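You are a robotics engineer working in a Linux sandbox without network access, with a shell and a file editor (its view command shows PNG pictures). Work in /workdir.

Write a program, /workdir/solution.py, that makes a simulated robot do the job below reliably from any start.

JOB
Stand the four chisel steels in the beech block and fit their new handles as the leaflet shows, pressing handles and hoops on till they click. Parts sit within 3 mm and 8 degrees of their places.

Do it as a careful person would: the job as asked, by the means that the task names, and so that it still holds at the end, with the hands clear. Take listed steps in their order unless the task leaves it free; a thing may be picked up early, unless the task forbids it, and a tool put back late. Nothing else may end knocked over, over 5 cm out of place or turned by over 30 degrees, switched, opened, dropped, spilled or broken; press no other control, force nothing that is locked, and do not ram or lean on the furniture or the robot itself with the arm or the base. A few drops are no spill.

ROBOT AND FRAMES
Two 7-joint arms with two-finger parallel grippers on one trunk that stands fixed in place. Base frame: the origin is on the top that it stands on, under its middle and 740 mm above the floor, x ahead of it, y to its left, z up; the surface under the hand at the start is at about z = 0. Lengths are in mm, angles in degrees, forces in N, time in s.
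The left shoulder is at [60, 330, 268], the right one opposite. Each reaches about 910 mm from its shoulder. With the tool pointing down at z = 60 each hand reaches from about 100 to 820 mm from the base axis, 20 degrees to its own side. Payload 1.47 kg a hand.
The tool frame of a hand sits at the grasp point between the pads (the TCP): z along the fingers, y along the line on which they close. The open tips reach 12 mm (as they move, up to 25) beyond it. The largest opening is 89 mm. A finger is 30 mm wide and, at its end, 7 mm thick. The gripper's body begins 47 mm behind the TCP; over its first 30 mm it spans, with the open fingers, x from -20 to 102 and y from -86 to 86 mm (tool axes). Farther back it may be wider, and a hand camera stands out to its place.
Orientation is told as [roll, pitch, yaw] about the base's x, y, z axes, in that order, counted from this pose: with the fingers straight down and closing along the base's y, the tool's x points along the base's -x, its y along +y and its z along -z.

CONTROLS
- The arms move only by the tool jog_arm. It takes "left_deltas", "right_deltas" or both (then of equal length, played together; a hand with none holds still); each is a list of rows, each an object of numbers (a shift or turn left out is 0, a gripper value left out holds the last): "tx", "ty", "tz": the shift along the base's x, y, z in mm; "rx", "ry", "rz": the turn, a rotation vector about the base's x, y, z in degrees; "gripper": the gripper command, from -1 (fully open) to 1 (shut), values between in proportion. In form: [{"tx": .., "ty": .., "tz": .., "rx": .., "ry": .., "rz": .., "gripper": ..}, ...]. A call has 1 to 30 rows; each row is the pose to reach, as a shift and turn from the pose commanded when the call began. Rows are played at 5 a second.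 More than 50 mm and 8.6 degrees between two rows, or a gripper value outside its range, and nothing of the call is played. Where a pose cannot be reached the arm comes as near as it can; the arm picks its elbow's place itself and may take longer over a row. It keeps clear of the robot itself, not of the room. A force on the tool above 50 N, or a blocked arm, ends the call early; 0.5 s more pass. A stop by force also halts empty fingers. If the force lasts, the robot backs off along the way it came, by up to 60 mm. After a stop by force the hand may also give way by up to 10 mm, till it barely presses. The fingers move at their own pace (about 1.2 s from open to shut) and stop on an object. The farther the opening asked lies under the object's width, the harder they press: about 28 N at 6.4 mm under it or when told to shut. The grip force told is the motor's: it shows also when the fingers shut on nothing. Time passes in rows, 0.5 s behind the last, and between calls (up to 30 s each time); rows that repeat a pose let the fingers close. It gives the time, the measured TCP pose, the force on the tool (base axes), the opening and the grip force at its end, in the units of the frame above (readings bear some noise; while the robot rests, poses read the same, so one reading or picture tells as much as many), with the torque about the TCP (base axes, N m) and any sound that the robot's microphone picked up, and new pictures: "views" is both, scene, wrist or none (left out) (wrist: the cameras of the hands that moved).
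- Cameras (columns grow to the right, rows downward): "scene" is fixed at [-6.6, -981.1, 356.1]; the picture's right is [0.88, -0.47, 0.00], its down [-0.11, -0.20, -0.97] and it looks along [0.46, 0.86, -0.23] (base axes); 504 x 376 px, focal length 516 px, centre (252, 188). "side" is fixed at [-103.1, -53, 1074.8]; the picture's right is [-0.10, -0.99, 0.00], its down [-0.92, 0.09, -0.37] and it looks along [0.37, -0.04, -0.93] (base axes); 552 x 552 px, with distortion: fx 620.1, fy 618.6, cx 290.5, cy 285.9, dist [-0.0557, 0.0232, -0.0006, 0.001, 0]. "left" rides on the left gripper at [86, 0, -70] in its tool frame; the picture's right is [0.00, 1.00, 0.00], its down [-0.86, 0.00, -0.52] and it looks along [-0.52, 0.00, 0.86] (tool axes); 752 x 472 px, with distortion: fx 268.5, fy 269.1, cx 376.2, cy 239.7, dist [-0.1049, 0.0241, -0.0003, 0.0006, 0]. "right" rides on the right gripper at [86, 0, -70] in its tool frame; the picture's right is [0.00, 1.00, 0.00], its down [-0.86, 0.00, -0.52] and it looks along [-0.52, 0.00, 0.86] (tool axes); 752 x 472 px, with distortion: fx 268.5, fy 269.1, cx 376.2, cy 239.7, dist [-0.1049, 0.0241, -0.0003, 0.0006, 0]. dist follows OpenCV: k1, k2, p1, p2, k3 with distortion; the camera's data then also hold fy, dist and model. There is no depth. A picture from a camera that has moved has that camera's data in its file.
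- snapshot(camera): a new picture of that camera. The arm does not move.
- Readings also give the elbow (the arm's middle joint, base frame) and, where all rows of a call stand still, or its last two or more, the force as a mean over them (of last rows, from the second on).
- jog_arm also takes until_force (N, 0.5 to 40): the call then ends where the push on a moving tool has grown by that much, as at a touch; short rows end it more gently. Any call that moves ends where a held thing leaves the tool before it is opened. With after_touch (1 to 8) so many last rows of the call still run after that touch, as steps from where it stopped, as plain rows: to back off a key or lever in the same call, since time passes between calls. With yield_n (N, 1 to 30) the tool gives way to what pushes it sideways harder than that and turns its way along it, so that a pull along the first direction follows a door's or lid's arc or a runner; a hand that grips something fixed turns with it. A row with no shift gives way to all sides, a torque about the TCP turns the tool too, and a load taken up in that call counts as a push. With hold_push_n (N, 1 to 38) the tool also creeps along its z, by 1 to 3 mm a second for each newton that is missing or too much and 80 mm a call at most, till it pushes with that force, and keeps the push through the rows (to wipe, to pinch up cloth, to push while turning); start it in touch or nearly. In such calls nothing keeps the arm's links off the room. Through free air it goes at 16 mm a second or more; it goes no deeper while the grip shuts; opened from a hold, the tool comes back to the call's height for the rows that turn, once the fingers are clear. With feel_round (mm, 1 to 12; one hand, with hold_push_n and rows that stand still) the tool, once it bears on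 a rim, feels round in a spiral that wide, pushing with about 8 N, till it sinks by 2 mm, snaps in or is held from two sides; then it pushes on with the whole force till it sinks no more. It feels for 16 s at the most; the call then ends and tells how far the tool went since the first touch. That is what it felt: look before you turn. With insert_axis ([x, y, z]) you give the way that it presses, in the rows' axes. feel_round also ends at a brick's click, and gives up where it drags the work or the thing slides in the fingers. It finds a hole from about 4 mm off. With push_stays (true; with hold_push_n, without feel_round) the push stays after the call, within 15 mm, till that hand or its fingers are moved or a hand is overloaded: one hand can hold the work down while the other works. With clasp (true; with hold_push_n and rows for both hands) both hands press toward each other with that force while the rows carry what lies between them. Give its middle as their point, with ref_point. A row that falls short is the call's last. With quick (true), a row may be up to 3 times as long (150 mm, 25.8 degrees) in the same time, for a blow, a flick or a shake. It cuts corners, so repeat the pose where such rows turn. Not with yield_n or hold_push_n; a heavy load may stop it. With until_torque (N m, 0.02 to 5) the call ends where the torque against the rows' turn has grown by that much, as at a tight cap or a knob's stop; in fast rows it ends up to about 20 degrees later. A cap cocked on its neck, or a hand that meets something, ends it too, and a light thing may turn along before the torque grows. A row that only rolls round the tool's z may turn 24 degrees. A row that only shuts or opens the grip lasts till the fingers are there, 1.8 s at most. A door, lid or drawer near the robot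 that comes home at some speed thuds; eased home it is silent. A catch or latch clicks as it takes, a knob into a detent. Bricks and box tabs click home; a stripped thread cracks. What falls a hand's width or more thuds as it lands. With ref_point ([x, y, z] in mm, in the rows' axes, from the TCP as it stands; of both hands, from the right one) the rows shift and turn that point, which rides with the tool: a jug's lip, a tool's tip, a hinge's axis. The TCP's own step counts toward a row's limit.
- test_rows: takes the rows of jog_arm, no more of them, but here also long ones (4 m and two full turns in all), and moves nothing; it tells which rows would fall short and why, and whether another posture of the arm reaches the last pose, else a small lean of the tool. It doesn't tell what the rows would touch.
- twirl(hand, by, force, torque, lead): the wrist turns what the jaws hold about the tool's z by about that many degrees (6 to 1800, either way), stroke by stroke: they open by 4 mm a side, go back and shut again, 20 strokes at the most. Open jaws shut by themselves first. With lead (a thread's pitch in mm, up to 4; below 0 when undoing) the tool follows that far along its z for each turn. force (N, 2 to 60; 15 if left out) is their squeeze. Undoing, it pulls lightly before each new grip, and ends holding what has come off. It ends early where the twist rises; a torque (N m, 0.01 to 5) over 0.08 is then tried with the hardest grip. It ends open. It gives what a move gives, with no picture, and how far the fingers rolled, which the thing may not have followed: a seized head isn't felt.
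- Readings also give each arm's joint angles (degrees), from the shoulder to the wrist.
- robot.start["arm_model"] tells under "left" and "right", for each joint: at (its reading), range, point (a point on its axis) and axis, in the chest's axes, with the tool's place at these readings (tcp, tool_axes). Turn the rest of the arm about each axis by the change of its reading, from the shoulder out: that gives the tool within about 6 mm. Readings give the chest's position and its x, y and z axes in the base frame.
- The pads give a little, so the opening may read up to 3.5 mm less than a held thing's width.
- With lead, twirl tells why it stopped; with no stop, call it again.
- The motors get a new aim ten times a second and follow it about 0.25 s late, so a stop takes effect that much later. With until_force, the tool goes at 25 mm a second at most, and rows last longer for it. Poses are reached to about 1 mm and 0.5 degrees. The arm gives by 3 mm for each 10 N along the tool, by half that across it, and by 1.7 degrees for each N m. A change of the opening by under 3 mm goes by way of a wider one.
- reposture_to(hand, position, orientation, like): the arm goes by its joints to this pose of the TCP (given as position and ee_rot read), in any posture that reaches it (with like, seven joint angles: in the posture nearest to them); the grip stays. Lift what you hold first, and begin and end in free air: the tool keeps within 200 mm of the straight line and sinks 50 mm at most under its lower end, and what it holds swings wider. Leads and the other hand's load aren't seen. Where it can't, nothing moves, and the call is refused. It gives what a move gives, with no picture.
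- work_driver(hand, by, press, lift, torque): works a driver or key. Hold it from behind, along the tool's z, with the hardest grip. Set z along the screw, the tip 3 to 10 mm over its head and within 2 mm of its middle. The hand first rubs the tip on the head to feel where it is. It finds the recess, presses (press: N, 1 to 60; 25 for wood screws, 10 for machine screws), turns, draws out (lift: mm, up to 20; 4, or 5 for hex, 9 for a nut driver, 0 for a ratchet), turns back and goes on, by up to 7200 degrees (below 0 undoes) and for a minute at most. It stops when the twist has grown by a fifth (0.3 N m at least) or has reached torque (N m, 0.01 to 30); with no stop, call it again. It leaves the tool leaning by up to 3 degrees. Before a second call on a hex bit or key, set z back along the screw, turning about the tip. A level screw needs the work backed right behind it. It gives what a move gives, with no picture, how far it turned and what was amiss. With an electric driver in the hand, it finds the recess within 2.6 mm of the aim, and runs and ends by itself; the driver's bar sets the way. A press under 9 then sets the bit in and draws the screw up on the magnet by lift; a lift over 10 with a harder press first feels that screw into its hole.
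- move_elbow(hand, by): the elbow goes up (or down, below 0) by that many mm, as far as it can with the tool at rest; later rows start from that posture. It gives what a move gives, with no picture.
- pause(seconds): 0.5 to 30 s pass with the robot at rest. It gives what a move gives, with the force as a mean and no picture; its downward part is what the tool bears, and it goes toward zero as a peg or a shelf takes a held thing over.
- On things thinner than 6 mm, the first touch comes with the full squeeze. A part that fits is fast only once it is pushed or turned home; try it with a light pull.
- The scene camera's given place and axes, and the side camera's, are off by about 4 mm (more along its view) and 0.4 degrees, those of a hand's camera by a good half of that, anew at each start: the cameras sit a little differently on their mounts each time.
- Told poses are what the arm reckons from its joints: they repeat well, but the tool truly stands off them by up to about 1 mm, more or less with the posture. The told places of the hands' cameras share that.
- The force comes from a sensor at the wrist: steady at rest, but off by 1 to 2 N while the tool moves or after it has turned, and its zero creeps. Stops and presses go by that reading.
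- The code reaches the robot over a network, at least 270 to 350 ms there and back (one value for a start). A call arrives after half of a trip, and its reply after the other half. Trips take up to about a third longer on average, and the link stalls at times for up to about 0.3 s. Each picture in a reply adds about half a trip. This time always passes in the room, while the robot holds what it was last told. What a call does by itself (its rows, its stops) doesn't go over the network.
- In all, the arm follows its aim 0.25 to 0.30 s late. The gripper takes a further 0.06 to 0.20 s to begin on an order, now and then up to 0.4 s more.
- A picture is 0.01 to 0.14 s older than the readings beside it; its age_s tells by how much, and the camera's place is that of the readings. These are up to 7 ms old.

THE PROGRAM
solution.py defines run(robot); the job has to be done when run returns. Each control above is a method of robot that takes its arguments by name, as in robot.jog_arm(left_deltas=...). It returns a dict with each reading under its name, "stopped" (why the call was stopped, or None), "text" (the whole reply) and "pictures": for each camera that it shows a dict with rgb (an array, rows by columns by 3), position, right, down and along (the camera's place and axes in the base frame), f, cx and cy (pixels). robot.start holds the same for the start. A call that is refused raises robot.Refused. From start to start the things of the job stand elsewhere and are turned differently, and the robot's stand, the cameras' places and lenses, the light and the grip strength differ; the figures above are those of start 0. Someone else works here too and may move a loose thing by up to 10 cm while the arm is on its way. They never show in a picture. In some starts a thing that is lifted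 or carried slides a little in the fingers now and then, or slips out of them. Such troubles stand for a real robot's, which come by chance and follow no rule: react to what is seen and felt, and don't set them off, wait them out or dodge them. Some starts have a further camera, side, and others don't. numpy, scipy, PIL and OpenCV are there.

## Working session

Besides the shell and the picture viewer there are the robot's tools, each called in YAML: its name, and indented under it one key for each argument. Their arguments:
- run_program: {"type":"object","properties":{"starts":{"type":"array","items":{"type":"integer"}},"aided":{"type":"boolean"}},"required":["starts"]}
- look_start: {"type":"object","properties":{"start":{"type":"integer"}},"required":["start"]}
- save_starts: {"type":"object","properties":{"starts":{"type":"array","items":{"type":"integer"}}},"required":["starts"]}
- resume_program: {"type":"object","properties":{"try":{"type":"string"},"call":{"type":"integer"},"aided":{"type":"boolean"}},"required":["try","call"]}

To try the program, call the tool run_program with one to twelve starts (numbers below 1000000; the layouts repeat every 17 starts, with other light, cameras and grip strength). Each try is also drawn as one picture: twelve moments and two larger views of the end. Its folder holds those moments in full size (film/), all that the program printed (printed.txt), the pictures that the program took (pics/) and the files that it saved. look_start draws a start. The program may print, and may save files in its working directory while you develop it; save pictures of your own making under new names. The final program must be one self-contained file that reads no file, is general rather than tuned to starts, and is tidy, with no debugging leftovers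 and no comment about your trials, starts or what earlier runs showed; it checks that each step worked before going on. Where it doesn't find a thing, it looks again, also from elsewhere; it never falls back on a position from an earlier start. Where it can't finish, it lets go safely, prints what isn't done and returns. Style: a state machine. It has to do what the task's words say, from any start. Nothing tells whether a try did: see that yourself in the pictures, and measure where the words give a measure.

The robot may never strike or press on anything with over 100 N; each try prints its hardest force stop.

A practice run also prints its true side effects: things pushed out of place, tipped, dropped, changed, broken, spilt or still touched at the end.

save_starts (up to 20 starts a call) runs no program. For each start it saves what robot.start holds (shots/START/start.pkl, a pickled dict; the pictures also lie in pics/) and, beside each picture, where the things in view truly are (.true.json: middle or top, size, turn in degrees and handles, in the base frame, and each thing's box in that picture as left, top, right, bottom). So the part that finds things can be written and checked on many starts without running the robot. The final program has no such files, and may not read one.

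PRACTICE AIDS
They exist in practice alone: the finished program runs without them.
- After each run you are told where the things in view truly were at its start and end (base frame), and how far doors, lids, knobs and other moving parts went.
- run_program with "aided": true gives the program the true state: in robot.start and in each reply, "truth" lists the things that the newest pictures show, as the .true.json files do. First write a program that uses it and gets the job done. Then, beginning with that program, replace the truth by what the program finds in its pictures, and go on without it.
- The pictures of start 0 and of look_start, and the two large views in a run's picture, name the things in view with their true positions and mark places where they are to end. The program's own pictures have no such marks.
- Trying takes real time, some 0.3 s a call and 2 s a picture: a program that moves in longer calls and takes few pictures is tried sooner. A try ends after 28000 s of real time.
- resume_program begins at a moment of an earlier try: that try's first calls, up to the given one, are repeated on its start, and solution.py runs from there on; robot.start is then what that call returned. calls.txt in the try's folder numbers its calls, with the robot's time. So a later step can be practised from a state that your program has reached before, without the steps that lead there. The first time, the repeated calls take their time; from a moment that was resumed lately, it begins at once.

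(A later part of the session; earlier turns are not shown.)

```bash
cd /workdir; cat src/f_bench.py
```

```text
# ---------------------------------------------------------------- the bench

class Relief:
    """Height map of what stands on the bench."""

    CELL, CORNER, SIZE = 2.0, np.array([-200.0, -900.0]), (500, 900)

    def __init__(self, points, ground=None):
        self.heights = np.zeros(self.SIZE, np.float32) if ground is None else ground.heights.copy()
        np.maximum.at(self.heights, self.cells(points), points[:, 2].astype(np.float32))
        self._widened = {0: self.heights}

    def cells(self, points):
        index = np.round((points[..., :2] - self.CORNER) / self.CELL).astype(int)
        return np.clip(index[..., 0], 0, self.SIZE[0] - 1), np.clip(index[..., 1], 0, self.SIZE[1] - 1)

    def height(self, points, margin=0):
        """The greatest height within a margin round each point."""
        if margin not in self._widened:
            size = 2 * round(margin / self.CELL) + 1
            disc = cv2.getStructuringElement(cv2.MORPH_ELLIPSE, (size, size))
            self._widened[margin] = cv2.dilate(self.heights, disc if size > 3 else None)
        return self._widened[margin][self.cells(points)]

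    def overlap(self, points, margin):
        """How far each set of points reaches below the tops of things within a margin; below 0 when clear."""
        return (self.height(points, margin) - points[..., 2]).max(-1, initial=-np.inf)

    def room(self, points, height):
        """How far each point is from anything that stands taller than a height."""
        open_ground = (self.heights <= height).astype(np.uint8)
        return self.CELL * cv2.distanceTransform(open_ground, cv2.DIST_L2, 5)[self.cells(points)]

    def bears(self, part):
        """Whether a part would stay as it is: sunk into nothing, with its middle over what it touches."""
        points = part.points[::3]
        touching = points[points[:, 2] < self.height(points, 4) + 2] - part.middle
        return (np.mean(points[:, 2] < self.height(points) - 2) < 0.06
                and (touching @ circle(1, 0).T).max(0, initial=-np.inf).min() > -3)

    def hides(self, points, eye):
        sight = eye - points
        sight /= length(sight)[..., None]
        probes = points[..., None, :] + np.geomspace(4, 200, 26)[:, None] * sight[..., None, :]
        return ((self.height(probes) > probes[..., 2] + 3) & (probes[..., 2] < eye[..., None, 2])).any(-1)


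def slab(xs, ys, height):
    points = np.stack(np.meshgrid(spaced(*xs, 1.4), spaced(*ys, 1.4), [height]), -1)
    return points.reshape(-1, 3)


def post(x, y, radius, height):
    points = slab((-radius, radius), (-radius, radius), height)
    return points[length(points[:, :2]) <= radius + 0.1] + (x, y, 0)


def robot_and_room():
    """The mast, the arms' feet and the back wall."""
    return np.vstack([post(0, 0, 52, 60), slab((-100, 80), (-31, 31), 110), slab((-100, 20), (-20, 20), 300),
                      slab((-150, -10), (-40, 40), 700), slab((725, 800), (-900, 900), 700)]
                     + [post(60, y, *size) for y in (330, -330) for size in ((67, 14), (50, 200))])


def leaflet(ys):
    """The leaning leaflet, from the middle of the board."""
    points = slab((205, 400), ys, 0.0)
    points[:, 2] = np.minimum(8 + 1.65 * (points[:, 0] - 205), 265)
    return points


def board_fittings():
    """The board with its racks and pegs."""
    return np.vstack([slab((-120, 180), (-390, 390), BOARD_TOP), leaflet((-215, 235)),
                      slab((41, 69), (205, 345), RACK_TOP), slab((121, 149), (205, 345), RACK_TOP)]
                     + [post(x, y, 3, 22) for x, y in grid((-80, -18), (230, 300))]
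                     + [post(x, y, 9.5, 18) for x, y in grid((-80, -18), (-230, -300))]
                     + [post(x, y, 3, 48) for x, y in grid((52, 132), (-240, -320))])


def block_top():
    return np.vstack([slab((-48, 48), (-158, 158), 18), slab((-32, 32), (-148, 148), BLOCK_TOP)])


def unknown_bench():
    """What may stand anywhere on the bench before it has been seen."""
    return np.vstack([slab((100, 725), (-620, 620), 170), leaflet((-420, 420)) + (270, 0, 0),
                      slab((600, 725), (-420, 420), 265)])


LIKELY, SURE, SHANK_ALLOWANCE = 0.38, 0.52, 0.05

# Brightness, red over green and green over blue of ash, boxwood, stained wood and walnut,
# which the leaflet puts on the steels from the narrowest to the broadest.
TINT = np.array([[1 / 6, 1, 0], [1 / 6, -1, 1], [1 / 6, 0, -1]])
WOODS = np.array([[2.36, 0.13, 0.26], [2.19, 0.37, 0.46], [2.08, 0.58, 0.07], [2.03, 0.19, 0.12]])

TILE = 48


def tile_offsets(step):
    return grid(*[np.arange(0, TILE, step) - (TILE - step) / 2] * 2)


class Bench:
    """What is known of the block, the board, the loose parts and the chisels so far."""

    def __init__(self):
        self.room = Relief(robot_and_room())
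        self.fixed = Relief(unknown_bench(), self.room)
        self.block = self.board = None
        self.parts, self.stacks = [], [[] for _ in SLOT_Y]

    def relief(self, without=(), extra=()):
        points = [part.points for part in self.parts + list(extra) if part not in without]
        return Relief(np.vstack(points + [np.zeros((0, 3))]), self.fixed)

    def hazards(self):
        """The relief, with the missing parts wherever they could stand tall."""
        return self.relief(extra=self.homes())

    def loose(self):
        return [part for part in self.parts if not part.fitted]

    def missing(self):
        """How many parts of each kind have not been found."""
        wanted = collections.Counter({HANDLE: 4, FERRULE: 4, **dict.fromkeys(STEELS[::-1], 1), HOOP: 4})
        return wanted - collections.Counter(part.kind for part in self.parts)

    def floor(self, points):
        local = placed(inverse(self.board), points)
        return BOARD_TOP * (np.abs(local[..., :2] - (30, 0)) < (150, 390)).all(-1)

    def slot(self, size, height=BLOCK_TOP):
        return self.block @ shift(0, SLOT_Y[size], height)

    def wanted(self, size):
        """The kind of part that a chisel needs next; None when it is whole."""
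        return (build(size) + [None])[len(self.stacks[size])]

    def seat(self, size):
        """Where a chisel's next part belongs, from what has last been seen of its slot or its steel."""
        stack = self.stacks[size]
        return (stack[0].pose if stack else self.slot(size, SLOT_FOOT)) @ shift(z=self.wanted(size).seat)

    def occupant(self, size):
        """A loose part that rests on a chisel or over its slot, if there is one."""
        for part in self.loose():
            points = placed(inverse(self.slot(size)), part.points[::5])
            if ((length(points[:, :2]) < 18) & (points[:, 2] > 0)).any():
                return part
        return None

    def fasten(self, part, size):
        """Count a part as the next one of a chisel."""
        part.pose = aligned(part.pose, self.seat(size)) if self.stacks[size] else part.pose
        part.fitted, part.size = True, size
        self.stacks[size].append(part)

    def homes(self):
        """The missing parts as they would stand in the racks or on their seats."""
        if self.block is None:
            return []
        parts = [Part(kind, self.board @ shift(x, y, RACK_FOOT)) for kind, (x, y) in zip(STEELS, RACK_SLOTS)]
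        parts += [Part(self.wanted(size), raised(self.seat(size), rise))
                  for rise in (0, 10) for size in range(4) if self.wanted(size)]
        return [part for part in parts if part.kind in self.missing()]

    def settle(self, block, board):
        """Note where the block and the board are; the chisels go with the block."""
        for part in itertools.chain(*self.stacks):
            part.pose = block @ inverse(self.block) @ part.pose
        self.block, self.board = block, board
        self.fixed = Relief(np.vstack([placed(board, board_fittings()), placed(block, block_top())]), self.room)

    def find_block(self, views):
        """Find the block and the board, and calibrate the cameras on them; gives whether that worked."""
        offsets, best, block = tile_offsets(4), -1, None
        fields = {view: view.edge_field(3) for view in views}
        for x, y in grid(np.arange(200, 450, TILE), np.arange(-288, 289, TILE)):
            poses = shift(x, y) @ turn(z=spaced(-20, 20, 2.5))
            seeing = sorted(views, key=lambda view: -view.sees(placed(shift(x, y), grid([0], SLOT_Y, [70]))).sum())
            scores = sum(match(view, fields[view], BLOCK, poses, offsets) for view in seeing[:3])
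            if scores.max() > best:
                best, (index, offset) = scores.max(), np.unravel_index(scores.argmax(), scores.shape)
                block = shift(*offsets[offset]) @ poses[index]
        hidden = Relief(placed(block, block_top())).hides
        spread = [5, 5, 0.01, 0.001, 0.001, 2]
        block, score = refine(BLOCK, block, views, block, spread, hidden, 9)
        if score > LIKELY - 0.1:
            starts = [block] + [self.board] * (self.board is not None)
            self.settle(block, best_fit(BOARD, starts, views, block, spread, hidden, 9)[0])
            self.calibrate(views, [], 9)
        return score > LIKELY - 0.1

    def calibrate(self, views, parts, reach):
        """Fit the cameras' seats together with the block, the board and some parts that stand level."""
        block, board, *poses = calibrate(views, [BLOCK, BOARD] + [part.kind.shape for part in parts],
                                         [self.block, self.board] + [part.pose for part in parts],
                                         self.fixed.hides, reach)
        self.settle(block, board)
        for part, pose in zip(parts, poses):
            part.pose = pose

    def is_in_place(self, views):
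        """False where the block or the board should show in the pictures and doesn't."""
        hidden = self.relief().hides
        for shape, pose in ((BLOCK, self.block), (BOARD, self.board)):
            shown = sum(view.measure(shape, pose, 2, hidden)[-1].sum() for view in views)
            if shown > 400 and refine(shape, pose, views, pose, [1, 1, 0.3, 0.03, 0.03, 0.2], hidden, 3)[1] < LIKELY:
                return False
        return True

    def sight_slot(self, view, size):
        """Correct the block's pose from a close picture of a slot; gives whether it shows."""
        block, score = refine(BLOCK, self.block, [view], self.slot(size), [2, 2, 0.1, 0.02, 0.02, 0.7],
                              self.relief().hides, 5)
        if score > LIKELY:
            self.settle(block, self.board)
        return score > LIKELY

    def sight_chisel(self, view, size):
        """See which way a chisel leans in its slot; gives whether it shows."""
        stack, pivot = self.stacks[size], self.slot(size)
        shape = Shape(*[(piece, lift + part.kind.seat) for part in stack[2:] or stack
                        for piece, lift in part.kind.shape.pieces])
        starts = pivot @ turn(y=np.arange(-2, 3)) @ shift(z=SLOT_FOOT - BLOCK_TOP)
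        foot, score = best_fit(shape, starts, [view], pivot, [1.2, 1.2, 0.3, 1, 1, 2], self.relief(stack).hides, 5)
        if score > LIKELY - 0.05:
            for part in stack:
                part.pose = foot @ shift(z=part.kind.seat)
        return score > LIKELY - 0.05

    def tipping(self, size):
        """How far a chisel's top part stands off its slot's axis, across the row."""
        return placed(inverse(self.slot(size)), self.stacks[size][-1].middle[None])[0, 0]

    def best_views(self, part, views, relief, count=4):
        points = part.points[::29]
        shown = np.array([np.mean(view.sees(points) & ~relief.hides(points, view.eye)) for view in views])
        worth = shown * (shown > 0.3) * np.array([view.scale(part.middle) for view in views]) ** 2
        return [views[index] for index in np.argsort(worth)[::-1][:count] if worth[index] > 0]

    def level_rest(self, kind, pose):
        """The level pose that a part is near, and axes and spreads for its errors there; None if it is far from level."""
        middle, tilt = Part(kind, pose).middle, lean(pose)
        along, floor = turn(z=heading(pose[:3, 2])) @ turn(y=tilt), self.fixed.height(middle)
        if kind.is_steel:
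            foot = self.board[2, 3] + (RACK_FOOT if pose[2, 3] < (RACK_FOOT + SLOT_FOOT) / 2 else SLOT_FOOT)
            if tilt < 8 and abs(pose[2, 3] - foot) < 6:
                return shift(*middle[:2], foot) @ turn(z=heading(pose[:3, 0])), np.eye(4), [3, 3, 0.1, 1, 1, 3]
            if tilt > 45 and abs(pose[2, 1]) < 0.3:
                return shift(*origin(pose)) @ along, along, [3, 3, 3, 3, 3, 0.5]
        elif min(tilt, 180 - tilt) < (45 if kind.is_ring else 12) and abs(middle[2] - kind.height / 2 - floor) < 5:
            pose = shift(*middle[:2], floor + kind.height / 2) @ turn(y=180 * (tilt > 90)) @ shift(z=-kind.height / 2)
            return pose, np.eye(4), [3, 3, 0.1, 0.01, 0.01, 0.01]
        return None

    def fit(self, part, views, relief, rivals=()):
        """Correct a loose part's pose from pictures, beginning with it and with any rival poses; gives its score."""
        kind, frame, fits = part.kind, shift(*part.middle), []
        for start in (part.pose, *rivals):
            spread = [4, 4, 4] + [12 if kind.is_ring else 8] * 3
            pose, score = refine(kind.shape, start, views, frame, spread, relief.hides)
            fits.append((score - (0.05 if relief.bears(Part(kind, pose)) else 0.12), score, pose))
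            if len(fits) == 1 and score < LIKELY - 0.15:
                break
            for pose, axes, spread in filter(None, (self.level_rest(kind, start), self.level_rest(kind, pose))):
                pose, score = refine(kind.shape, pose, views, frame @ axes, spread, relief.hides, 3)
                fits.append((score + 0.02, score + 0.02, pose))
        _, part.score, part.pose = max(fits, key=lambda fit: fit[0])
        if kind.is_steel:
            shank = refine(Shape(SHANK), part.pose, views, part.pose, [0.2] * 6, relief.hides, 1)[1]
            part.score = min(part.score, shank + SHANK_ALLOWANCE)
        elif 1 < lean(part.pose) < 179:
            part.pose = shift(*origin(part.pose)) @ turn(z=heading(part.pose[:3, 2])) @ turn(y=lean(part.pose))
        return part.score

    def confirm(self, part, views):
        """Whether the pictures show a part about where it was; if so, its pose is brought up to date."""
        relief, seen = self.relief([part]), Part(part.kind, part.pose)
        views = self.best_views(part, views, relief)
        if views and self.fit(seen, views, relief) > LIKELY - 0.15 and length(seen.middle - part.middle) > 3:
            self.fit(seen, views, relief)
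        if seen.score > LIKELY:
            part.pose, part.score = seen.pose, seen.score
        return seen.score > LIKELY

    def orient(self, part, views):
        """Add what close pictures tell of which way round a part is to what is known of that."""
        relief, rival = self.relief([part]), Part(part.kind, part.turned_over())
        self.fit(rival, views, relief)
        part.conviction = part.conviction / 2 + part.merit(views, relief.hides) - rival.merit(views, relief.hides)
        if part.conviction < 0:
            part.pose = rival.pose if rival.score > LIKELY else part.turned_over()
            part.conviction *= -1

    def shows(self, part, views):
        """False where a part should show in the pictures and doesn't."""
        relief = self.relief([part])
        views = self.best_views(part, views, relief)
        spread = [1.5, 1.5, 1.5, 2, 2, 2]
        return not views or refine(part.kind.shape, part.pose, views, shift(*part.middle), spread,
                                   relief.hides, 3)[1] > LIKELY - 0.08

    def review(self, views, area, aloft):
        """Forget the loose parts of an area that are gone, and look there for all that are missing."""
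        for part in self.loose():
            inside = ((area[:, 0] < part.middle[:2]) & (part.middle[:2] < area[:, 1])).all()
            doubtful = part.failures and part.score < SURE
            if inside and (doubtful or not self.shows(part, views) and not self.confirm(part, views)):
                self.parts.remove(part)
        if self.missing():
            Search(self, views, area).run(aloft)
        self.sort_handles()

    def sort_handles(self):
        """Tell by their colours which chisel each loose handle belongs on."""
        handles = [part for part in self.parts if part.kind is HANDLE]

        def misfit(sizes):
            errors = np.array([part.colour for part in handles]) @ TINT - WOODS[list(sizes)]
            against = sum(100 * (part.fitted and part.size != size) + 0.07 * part.refusals[size]
                          for part, size in zip(handles, sizes))
            return np.square(errors - errors.sum(0) / (len(handles) + 2)).sum() + against

        if handles:
            for part, size in zip(handles, min(itertools.permutations(range(4), len(handles)), key=misfit)):
                part.size = size


def distinct(parts, distance, angle=180):
    """The parts by falling score, without those that lie near a better one and lean like it."""
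    parts = sorted(parts, key=lambda part: -part.score)
    middles, leans = np.array([part.middle for part in parts]), np.array([lean(part.pose) for part in parts])
    kept = []
    for index, middle in enumerate(middles):
        if ((length(middles[kept] - middle) > distance) | (np.abs(leans[kept] - leans[index]) > angle)).all():
            kept.append(index)
    return [parts[index] for index in kept]


class Search:
    """A search for the missing parts through some pictures of an area, tile by tile."""

    def __init__(self, bench, views, area):
        self.bench, self.views = bench, views
        self.axes = [np.arange(low, high + TILE, TILE) for low, high in area]
        self.tiles = grid(*self.axes)
        self.relief, self.fields = bench.relief(), {}

    def run(self, aloft):
        """Look in the racks and on the seats, then on the ground, and with aloft also on and against other things."""
        bench = self.bench
        for shape, pose in [(BLOCK, bench.block), (BOARD, bench.board)]:
            self.explain(shape, pose)
        for part in bench.parts:
            self.explain(part.kind.shape, part.pose)
        for part in bench.homes():
            home = part.middle
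            if self.is_there(part, 1) and length(part.middle - home) < 9:
                self.add(part)
        self.read_edges()
        glances = [self.glance(tile, 8) for tile in self.tiles]
        edges, warmth = (self.smoothed([glance[item] for glance in glances], size) for item, size in ((2, 13), (3, 5)))
        for kind, count in bench.missing().items():
            self.read_edges()
            cells = grid(range(16), range(16)).sum(1) % (1 if kind.is_ring else 2) == 0
            promising = cells & (edges > (0.11 if kind.is_steel else 0.2)) & kind.has_warmth(warmth)
            found = self.best_of([hit for tile, glance, spots in zip(self.tiles, glances, promising) if spots.any()
                                  for hit in self.scan(kind, self.rests(tile, kind.level, 0, BOARD_TOP), glance, spots)],
                                 count, [])
            if aloft and sum(part.score > SURE for part in found) < count:
                found = self.best_of([hit for tile in self.tiles for hit in self.scan_aloft(kind, tile, cells)],
                                     count, found)
            for part in distinct(found, 9):
                self.add(part)
        for view in self.views:
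            view.unexplained[:] = 1

    def explain(self, shape, pose):
        for view in self.views:
            view.explain(shape, pose, self.bench.fixed.hides)

    def read_edges(self):
        self.relief = self.bench.relief()
        for view in self.views:
            self.fields[view] = view.edge_field(1.5)

    def add(self, part):
        if part.kind in self.bench.missing() and not any(part.meets(other) for other in self.bench.loose()):
            self.bench.parts.append(part)
            self.explain(part.kind.shape, part.pose)

    def glance(self, tile, height):
        """The views that show a tile best at some height, their weights, and the edges and warmth they show there."""
        fixed = self.bench.fixed
        spots = np.c_[tile + tile_offsets(3), np.zeros(256)]
        spots[:, 2] = np.maximum(self.bench.floor(spots) + height, fixed.height(spots) + 8)
        weights = np.array([view.sees(spots) * (300 / length(spots - view.eye)) ** 4 for view in self.views])
        order = np.argsort(-weights.mean(1))[:6]
        weights = np.array([weights[index] * ~fixed.hides(spots, self.views[index].eye) for index in order])
        best = np.argsort(-weights.mean(1))[:4]
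        views, weights = [self.views[index] for index in order[best]], weights[best]
        weights *= (spots[:, 2] < height + 45) / (weights.sum(0) + 0.1)
        edges, warmth = 0, 0
        for view, weight in zip(views, weights):
            pixels = view.project(spots)
            levels = LOG_LEVELS[sample(view.rgb, pixels)]
            edges += weight * length(sample(self.fields[view], pixels))
            warmth += weight * (levels[:, 0] - levels[:, 2])
        return views, weights, edges, warmth

    def smoothed(self, values, size):
        """Values of the cells of all tiles, each averaged with its neighbours."""
        rows, columns = map(len, self.axes)
        image = np.reshape(values, (rows, columns, 16, 16)).swapaxes(1, 2).reshape(16 * rows, 16 * columns)
        return cv2.blur(image, (size, size)).reshape(rows, 16, columns, 16).swapaxes(1, 2).reshape(-1, 256)

    def rests(self, tile, attitudes, *floors):
        """Those attitudes, set on some floors, in which a part would be borne at two places somewhere on a tile."""
        lifts = shift(*tile, floors)[:, None]
        poses, undersides = (lifts @ attitudes[0]).reshape(-1, 4, 4), placed(lifts, attitudes[1])
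        points = undersides.reshape(len(poses), 1, -1, 3) + np.c_[tile_offsets(12), np.zeros(16)][:, None]
        touch = points[..., 2] < self.relief.height(points, 6) + 5
        buried = (points[..., 2] < self.relief.height(points) - 8).sum(-1) > 2
        span = np.where(touch.any(-1), 11 - touch.argmax(-1) - touch[..., ::-1].argmax(-1), 0)
        return poses[((span > 3) & ~buried).any(1)]

    def scan(self, kind, poses, glance, cells):
        """The best matches of a kind, at some poses, in some cells of a tile."""
        offsets = tile_offsets(3)[cells]
        scores = np.zeros((len(poses), len(offsets)))
        for view, weight in zip(glance[0], glance[1][:, cells]):
            if weight.max() > 0.12 and len(poses):
                scores += weight * match(view, self.fields[view], kind.shape, poses, offsets)
        hits = []
        for group in (lean(poses) < 1, lean(poses) > 1):
            if group.any():
                alike = scores * group[:, None]
                hits += [Part(kind, shift(*offsets[cell]) @ poses[alike[:, cell].argmax()], alike[:, cell].max())
                         for cell in np.argsort(-alike.max(0))[:24]]
        return distinct(hits, 9, 30)

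    def scan_aloft(self, kind, tile, cells):
        """The best matches of a kind on top of the block or a rack, or leaning on anything, in a tile."""
        poses = np.concatenate([self.rests(tile, kind.level, RACK_TOP, BLOCK_TOP),
                                self.rests(tile, kind.leaning, self.bench.floor(np.r_[tile, 0][None])[0])])
        return self.scan(kind, poses, self.glance(tile, 35), cells) if len(poses) else []

    def could_rest(self, part, slack):
        """Whether a part lies on something, neither in the air nor deep in the bench's fittings."""
        points, fixed = part.points[::5], self.bench.fixed
        buried = np.mean(points[:, 2] < fixed.height(points) - slack) > 0.15
        return self.relief.overlap(points, 0) > -slack and not buried and part.middle[2] > fixed.height(part.middle) - slack

    def is_there(self, part, least_views):
        """Fit a part closely, and tell whether its outline and its colour are right."""
        seeing = self.bench.best_views(part, self.views, self.relief)
        rolls = [45, -45] * (not part.upright)
        rivals = [part.pose @ turn(z=roll) for roll in rolls] if part.kind.is_steel else [part.turned_over()]
        sunk = (self.bench.floor(part.points) - part.points[:, 2]).max()
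        rivals += [raised(part.pose, min(sunk, 6))] * bool(sunk > 2)
        if len(seeing) < least_views or self.bench.fit(part, seeing, self.relief, rivals) < LIKELY:
            return False
        part.read_colour(seeing, self.relief.hides)
        return part.kind.has_warmth(part.colour[0] - part.colour[2]) or part.kind.is_steel and part.upright

    def best_of(self, hits, count, found):
        """The parts found so far and those among the likeliest hits, until there are enough sure ones."""
        tries = 0
        for part in distinct(hits, 9, 30):
            sure = [other for other in found if other.score > SURE]
            if tries == 44 or len(sure) >= count:
                break
            if self.could_rest(part, 8) and not any(part.meets(other) for other in self.bench.parts + sure):
                tries += 1
                if self.is_there(part, 2) and self.could_rest(part, 5):
                    found = distinct(found + [part], 9)
        return found
```

```bash
cd /workdir; cat src/h_plan.py
```

```text
# ---------------------------------------------------------------- planning

LOOKING_HEIGHT, EASY, AWKWARD = 178, 8, 22
TIP_CLEARANCE, FELT_CLEARANCE = 2.2, 0.7  # of the fingertips over the ground: as seen, and when they feel for it
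SETTLING_TILT = 28  # a ring that is let go at this tilt settles flat
SPINS = np.arange(0, 360, 15)
CAMERA = np.array([[86.0, 0.0, -70.0]])

Move = collections.namedtuple("Move", "cost part arm pick grasp width opening goal fits")


def radius_by_height(points):
    """The outline that points sweep out round the z axis, as a function of height."""
    radii = np.zeros(1000)
    np.maximum.at(radii, np.round(points[:, 2]).astype(int) + 500, length(points[:, :2]))
    radii = np.maximum(radii, np.minimum(np.roll(radii, 1), np.roll(radii, -1)))
    return lambda heights: radii[np.round(heights).astype(int) + 500]


class Hold:
    """The ways to hold a part by one stretch of it: tool poses in its frame, before any roll about its axis."""

    def __init__(self, kind, low, high, width, is_round):
        self.width, self.is_round = width, is_round
        self.rolls = SPINS if is_round else (-8, 0, 8, 172, 180, 188)
        half, tip, step = (high - low) / 2, fingertip(width), 2.5 if kind is HANDLE else 1.25
        tilt, aside, depth = grid(SPINS, spaced(-12 - half, 12 + half, 2 * step), spaced(-half, half + 14, step)).T
        tools = shift(z=low + half) @ turn(y=tilt) @ POINTING_DOWN @ shift(aside, 0, depth - tip)
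        x, _, z = np.moveaxis(placed(inverse(tools), spaced(low, high, 1)[:, None] * UP), -1, 0)
        inside = np.minimum(15 - np.abs(x), np.minimum(tip - z, z - tip + 36))
        borne = np.clip(inside / 4 + 0.5, 0, 1).mean(1) * 2 * half
        face = grid(spaced(-17, 17, 4), [width / 2], spaced(tip - 66, tip + 2, 4))

        def clear_of(points, slack):
            outline, faces = radius_by_height(points), (placed(some, face) for some in np.array_split(tools, 24))
            return np.concatenate([(length(some[..., :2]) + slack > outline(some[..., 2])).all(1) for some in faces])

        keep = (borne > (4.5 if kind.is_ring else 7)) & clear_of(kind.points, 0.7)
        below = [other.points + (other.seat - kind.seat) * UP for other in build(3) if other.seat < kind.seat]
        self.tools, self.tilt = tools[keep], tilt[keep]
        self.suits_seat = clear_of(np.vstack(below + [0 * UP]), 0)[keep]
        self.cost = (2 * min(2 * half, 20) / borne[keep].clip(0, 20) - 2
                     + 0.1 * (8 - inside[keep].clip(0, 8).mean(1)) + (aside[keep] / 40) ** 2)
        self.lever = abs(low + half - 0.45 * kind.height)
        self.corners = grid((-15, 15), (-width / 2 - 8, width / 2 + 8), [tip])


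@functools.cache
def holds_of(kind):
    return [Hold(kind, *stretch) for stretch in kind.holds]


def tilt_cost(tools):
    """What it costs to hold the tool off the vertical, and to close it along a slope."""
    tilt, slope = 180 - lean(tools), np.degrees(np.arcsin(np.abs(tools[..., 2, 1]).clip(0, 1)))
    return np.where((tilt < 68) & (slope < 22), (tilt / 45) ** 4 + tilt / 25 + (slope / 12) ** 2, np.inf)


def crowding(tools, width, opening, others, everything, clearance=TIP_CLEARANCE):
    """0 where the hand has room to spare round a part, more where it is tight, infinite where it would touch."""
    pads, knuckles, body = hand_points(round(opening))
    pads = np.vstack([pads, hand_points(round(width))[0][::2]])
    cost = np.zeros(len(tools))
    for points, relief, margin, above, wish in ((pads, others, 2, clearance, 6), (body, everything, 8, 7, 16),
                                                (knuckles, others, 6, 5, 12)):
        free = np.isfinite(cost)
        points = placed(tools[free], points)
        tight = relief.overlap(points, wish) > 0
        cost[free] += np.where(relief.overlap(points, margin) < -above, tight, np.inf)
    return cost


def reach_cost(arm, tools, relief):
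    """The strain of holding the tool at some poses and a hand's width over them."""
    joints, strain = arm.postures(np.concatenate([tools, raised(tools, 80)]))
    strain[relief.overlap(arm.link_points(joints), 12) > -9] = np.inf
    return strain.reshape(2, -1).max(0) + arm.reluctance(tools)


def clear_above(tools, relief, floor=0):
    """Tool poses, raised as far as it takes to keep the open hand well over the relief and over a height."""
    points = placed(tools, np.vstack([points[::3] for points in hand_points(89)]))
    rise = np.maximum(relief.overlap(points, 20) + 20, floor - points[..., 2].min(-1))
    return raised(tools, np.maximum(rise, 0))


class Planner:
    """Chooses viewpoints, grasps and places to set things down.

    in_hand: the move that is under way, when only another goal is looked for.
    """

    def __init__(self, bench, arms, in_hand=None):
        self.bench, self.arms, self.in_hand = bench, arms, in_hand

    def nearest_arm(self, point):
        return min(self.arms, key=lambda arm: length(point - arm.shoulder))

    def viewpoint(self, points, arm, earlier, face=None):
        """A tool pose from which the arm's camera shows some points well, and from another side than before.

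        It is well over the bench, unless it is for a close look at a face that looks some way.
        """
        relief, middle, is_close = self.bench.hazards(), points.mean(0), face is not None
        yaw, pitch, aside = grid(SPINS[::2], (-25, -12, 0, 12, 25), (-50, 0, 40)).T
        tools = shift(*middle) @ turn(z=yaw) @ turn(y=pitch) @ POINTING_DOWN @ shift(-aside, 0, 60 * is_close - 100)
        tools = clear_above(tools, relief, LOOKING_HEIGHT * (not is_close))
        eyes = placed(tools, CAMERA)
        around = self.bench.relief([part for part in self.bench.parts if length(part.points - middle).min() < 12])
        shown = ~around.hides(points[::len(points) // 30 + 1], eyes)
        x, _, z = (placed(inverse(tools), middle[None]) - CAMERA)[:, 0].T
        distances = length(eyes[:, 0] - middle)
        sights = (eyes[:, 0] - middle) / distances[:, None]
        slant = sights @ face - 0.72 if is_close else sights[:, 2] - 0.85
        cost = (6 * (1 - shown.mean(1)) + distances / (20 if is_close else 60) + (slant / 0.13) ** 2
                + ((np.degrees(np.arctan2(-x, z)) - 28) / 25) ** 2
                + reach_cost(arm, tools, relief) + self.spin_cost(arm, tools, arm.tool[None]))
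        for view in earlier:
            likeness = sights @ (view.eye - middle) / length(view.eye - middle)
            cost += (3 if is_close else 12) * np.maximum(0, likeness - 0.7)
        if not np.isfinite(cost.min()):
            raise Setback("no viewpoint is within reach")
        return tools[cost.argmin()]

    def across_row(self, size, height, favourite):
        """An arm, and a tool pose over a slot with the fingers on either side of the row."""
        tools, relief = self.bench.slot(size, height) @ turn(z=(90, -90)) @ POINTING_DOWN, self.bench.relief()
        costs = np.array([reach_cost(arm, tools, relief) + self.spin_cost(arm, tools, arm.tool[None])
                          + (arm is not favourite) for arm in self.arms])
        arm, spin = np.unravel_index(costs.argmin(), costs.shape)
        return self.arms[arm], tools[spin]

    @staticmethod
    def spin_cost(arm, tools, before):
        return np.abs(arm.polar(tools)[:, 5] - arm.polar(before)[:, 5]) / 400

    def picks(self, part, attitude, fitting):
        """Grasps with room where a part is, that suit the attitude in which it is to be let go.

        Gives rows of (cost, tool pose, grasp, width, opening, how far the part has to fall in the end).
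        """
        under = [other for other in self.bench.parts if other.fitted and length((other.middle - part.middle)[:2]) < 12]
        others = self.bench.relief([part] + under)
        kind, everything, rows = part.kind, Relief(part.points, others), []
        foot, clearance = placed(attitude, kind.points)[:, 2].min(), FELT_CLEARANCE if kind.is_steel else TIP_CLEARANCE
        for hold in holds_of(kind):
            fall = np.maximum(0, foot + TIP_CLEARANCE + 0.1 - placed(attitude @ hold.tools, hold.corners)[..., 2].min(1))
            fall *= not fitting
            base = hold.cost + fall / 4 + tilt_cost(attitude @ hold.tools) + hold.lever * lean(part.pose) / 5000
            base += 2.5 * (fitting and not hold.is_round)
            base[(fall > 13) | ~hold.suits_seat & bool(fitting or under)] = np.inf
            usable = np.flatnonzero(np.isfinite(base))
            for roll, spare in itertools.product(hold.rolls, (16, 9)):
                rolled = turn(z=roll) @ hold.tools[usable]
                tools = part.pose @ rolled
                cost = base[usable] + tilt_cost(tools) + (spare < 10) * 1.2
                cost += kind.is_steel * abs(np.sin(np.radians(roll)))
                cost[others.overlap(placed(tools, hold.corners), 0) > -clearance] = np.inf
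                for tilt in np.unique(hold.tilt[usable][np.isfinite(cost)]):
                    group = np.flatnonzero(np.isfinite(cost) & (hold.tilt[usable] == tilt))
                    group = group[np.argsort(cost[group])]
                    group = np.r_[group[:3], group[3::len(group) // 14 + 1]]
                    total = cost[group] + crowding(tools[group], hold.width, hold.width + spare, others, everything,
                                                   clearance)
                    best = group[total.argmin()]
                    grasp = rolled[best] if kind.is_steel else hold.tools[usable[best]]
                    rows.append((total.min(), tools[best], grasp, hold.width, hold.width + spare, fall[usable[best]]))
        return sorted((row for row in rows if np.isfinite(row[0])), key=lambda row: row[0])

    def ways_to_hold(self, part, attitude, fitting, favourite):
        """Rows of (cost, arm, a row of picks), the best first; of a part in the hand, only the way it is held."""
        if self.in_hand:
            _, _, arm, pick, grasp, width, opening, _, _ = self.in_hand
            lowest = placed(attitude @ grasp, hand_points(round(width))[0])[:, 2].min()
            fall = max(0, placed(attitude, part.kind.points)[:, 2].min() + TIP_CLEARANCE + 0.1 - lowest) * (not fitting)
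            cost = tilt_cost(attitude @ grasp) + fall / 4
            return [(cost, arm, (cost, pick, grasp, width, opening, fall))] * bool(cost < np.inf and fall < 13)
        picks, relief = self.picks(part, attitude, fitting), self.bench.relief([part])
        costs, tools = (np.array([row[item] for row in picks]) for item in (0, 1))
        ways = [(cost, arm, row) for arm in self.arms if picks
                for cost, row in zip(costs + reach_cost(arm, tools, relief) + (arm is not favourite)
                                     + self.spin_cost(arm, tools, arm.tool[None]), picks) if np.isfinite(cost)]
        return sorted(ways, key=lambda way: way[0])

    def best_move(self, part, goals, goal_costs, favourite, stack=None):
        """The best way to bring a part to one of some goal poses that lean alike, or None.

        stack: the parts that it is fitted onto; None where it is only set down.
        """
        if not np.isfinite(goal_costs).any():
            return None
        fits = stack is not None
        others, beside = self.bench.relief([part]), self.bench.relief([part] + (stack or []))
        ways = self.ways_to_hold(part, goals[0], fits, favourite)
        standing = placed(goals[::len(SPINS)], part.kind.points).reshape(-1, 3)
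        everything, best = Relief(standing, others) if lean(goals[0]) < 8 else others, None
        for cost, arm, (_, pick, grasp, width, opening, fall) in ways[:120]:
            if best and cost + goal_costs.min() > best.cost - 0.4:
                break
            tools = raised(goals, fall) @ grasp
            total = goal_costs + crowding(tools, width, opening, beside, everything)
            free = np.argsort(total)[:min(48, np.isfinite(total).sum())]
            if len(free):
                total = (cost + total[free] + reach_cost(arm, tools[free], others)
                         + self.spin_cost(arm, tools[free], pick[None]))
                if total.min() < (best.cost if best else np.inf):
                    best = Move(total.min(), part, arm, pick, grasp, width, opening, goals[free[total.argmin()]], fits)
        return best

    def fitting(self, part, size, arm):
        """The best way to fit a part to a chisel."""
        goals = self.bench.seat(size) @ turn(z=(0, 180) if part.kind.is_steel else SPINS)
        return self.best_move(part, goals, np.zeros(len(goals)), arm, self.bench.stacks[size])

    def free_spots(self, part, relief, shunned):
        """Level places on the board with room round them and away from some points, and what they cost."""
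        spots = placed(self.bench.board, grid(np.arange(-95, 156, 10), np.arange(-360, 361, 10), [BOARD_TOP]))
        near, tall = relief.room(spots, BOARD_TOP + 1), relief.room(spots, 40)
        costs = (np.maximum(0, 50 - near) / 10 + np.maximum(0, 100 - tall) / 40 + length(spots - part.middle) / 400
                 + 3 * (length(spots - part.middle) < 50))
        usable, chosen = (near > 28) & (length(spots[:, None] - shunned) > 150).all(1), []
        for index in np.argsort(costs):
            if usable[index] and len(chosen) < 14 and (length(spots[chosen] - spots[index]) > 40).all():
                chosen.append(index)
        return spots[chosen], costs[chosen]

    def parking(self, part, attitude, arm, shunned=np.zeros((0, 3))):
        """The best way to set a part down on a free spot; laid down, it must leave room for a slanting grasp."""
        relief, kind = self.bench.relief([part]), part.kind
        spots, costs = self.free_spots(part, relief, shunned)
        if not len(spots):
            return None
        attitude = attitude @ shift(z=-kind.height / 2)
        attitude = raised(attitude, -placed(attitude, kind.points)[:, 2].min())
        goals = (shift(*spots.T)[:, None] @ turn(z=SPINS) @ attitude).reshape(-1, 4, 4)
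        points, costs = placed(goals, kind.points[::23]), np.repeat(costs, len(SPINS))
        costs[(relief.overlap(points, 12) > 1) | (self.bench.floor(points) == 0).any(1)] = np.inf
        if lean(attitude) > 45:
            low, high, width, _ = kind.holds[0]
            tools = (shift(*placed(goals, (low + high) / 2 * UP[None])[:, 0, :2].T, BOARD_TOP + 34)
                     @ turn(z=heading(goals[:, :3, 2])) @ turn(y=45) @ POINTING_DOWN)
            costs += crowding(tools, width, width + 16, relief, relief)
            costs += np.min([reach_cost(each, tools, relief) for each in self.arms], axis=0)
        return self.best_move(part, goals, costs, arm)

    def direct(self, part, size, arm):
        """The best way to fit a part, or to set it down so that it can be fitted; its cost includes what follows."""
        kind, options = part.kind, []
        if part.upright or not kind.is_ring:
            options.append((self.fitting(part, size, arm), 0))
        if not (options and options[0][0] and options[0][0].cost < EASY):
            lying = turn(y=kind.lying)
            if kind.is_steel:
                options += [(self.parking(part, lying @ turn(z=face), arm), 9) for face in (0, 180)]
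            else:
                options.append((self.parking(part, np.eye(4), arm), 4))
                if lean(part.pose) > 60:
                    options += [(self.parking(part, side, arm), 9 + 9 * kind.is_ring) for side in (lying, inverse(lying))]
                if kind.is_ring and not part.upright:
                    options += [(self.parking(part, turn(y=tilt), arm), 10) for tilt in (-SETTLING_TILT, SETTLING_TILT)]
        return cheapest(move._replace(cost=move.cost + later + 5 * part.parkings * (not move.fits))
                        for move, later in options if move)

    def next_move(self, part, size, arm):
        """The best next move toward fitting a part; that may be to put a neighbour out of the way."""
        options = [self.direct(part, size, arm)]
        if not options[0] or options[0].cost > AWKWARD:
            gaps = {other: length(part.points[::5] - other.middle).min() for other in self.bench.loose()
                    if other is not part and not other.kind.is_steel}
            for other in sorted((other for other in gaps if gaps[other] < 120), key=gaps.get)[:3]:
                self.bench.parts.remove(other)
                freed = self.direct(part, size, arm)
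                self.bench.parts.append(other)
                attitude = turn(y=other.kind.lying * (lean(other.pose) > 60))
                aside = (freed or not options[0]) and self.parking(other, attitude, arm, part.middle[None])
                if aside:
                    options.append(aside._replace(cost=aside.cost + 5 + (freed.cost if freed else 99 + gaps[other])))
        return cheapest(options)

    def another_goal(self, size, may_fit):
        """The move under way with its goal chosen anew: its seat, a free spot, or else where the part came from.

        A steel that has swung is laid down as it was taken, since it swings back then.
        """
        part, kind, arm = self.in_hand.part, self.in_hand.part.kind, self.in_hand.arm
        fitting, lying = may_fit and self.fitting(part, size, arm), turn(y=kind.lying)
        attitudes = [np.eye(4), lying, inverse(lying)]
        if kind.is_steel:
            attitudes = [lying, lying @ turn(z=180)]
            self.in_hand = self.in_hand._replace(grasp=inverse(part.pose) @ self.in_hand.pick)
        return (fitting or cheapest(self.parking(part, attitude, arm) for attitude in attitudes)
                or self.in_hand._replace(goal=part.pose, fits=False))


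def cheapest(moves):
    return min(filter(None, moves), key=lambda move: move.cost, default=None)
```

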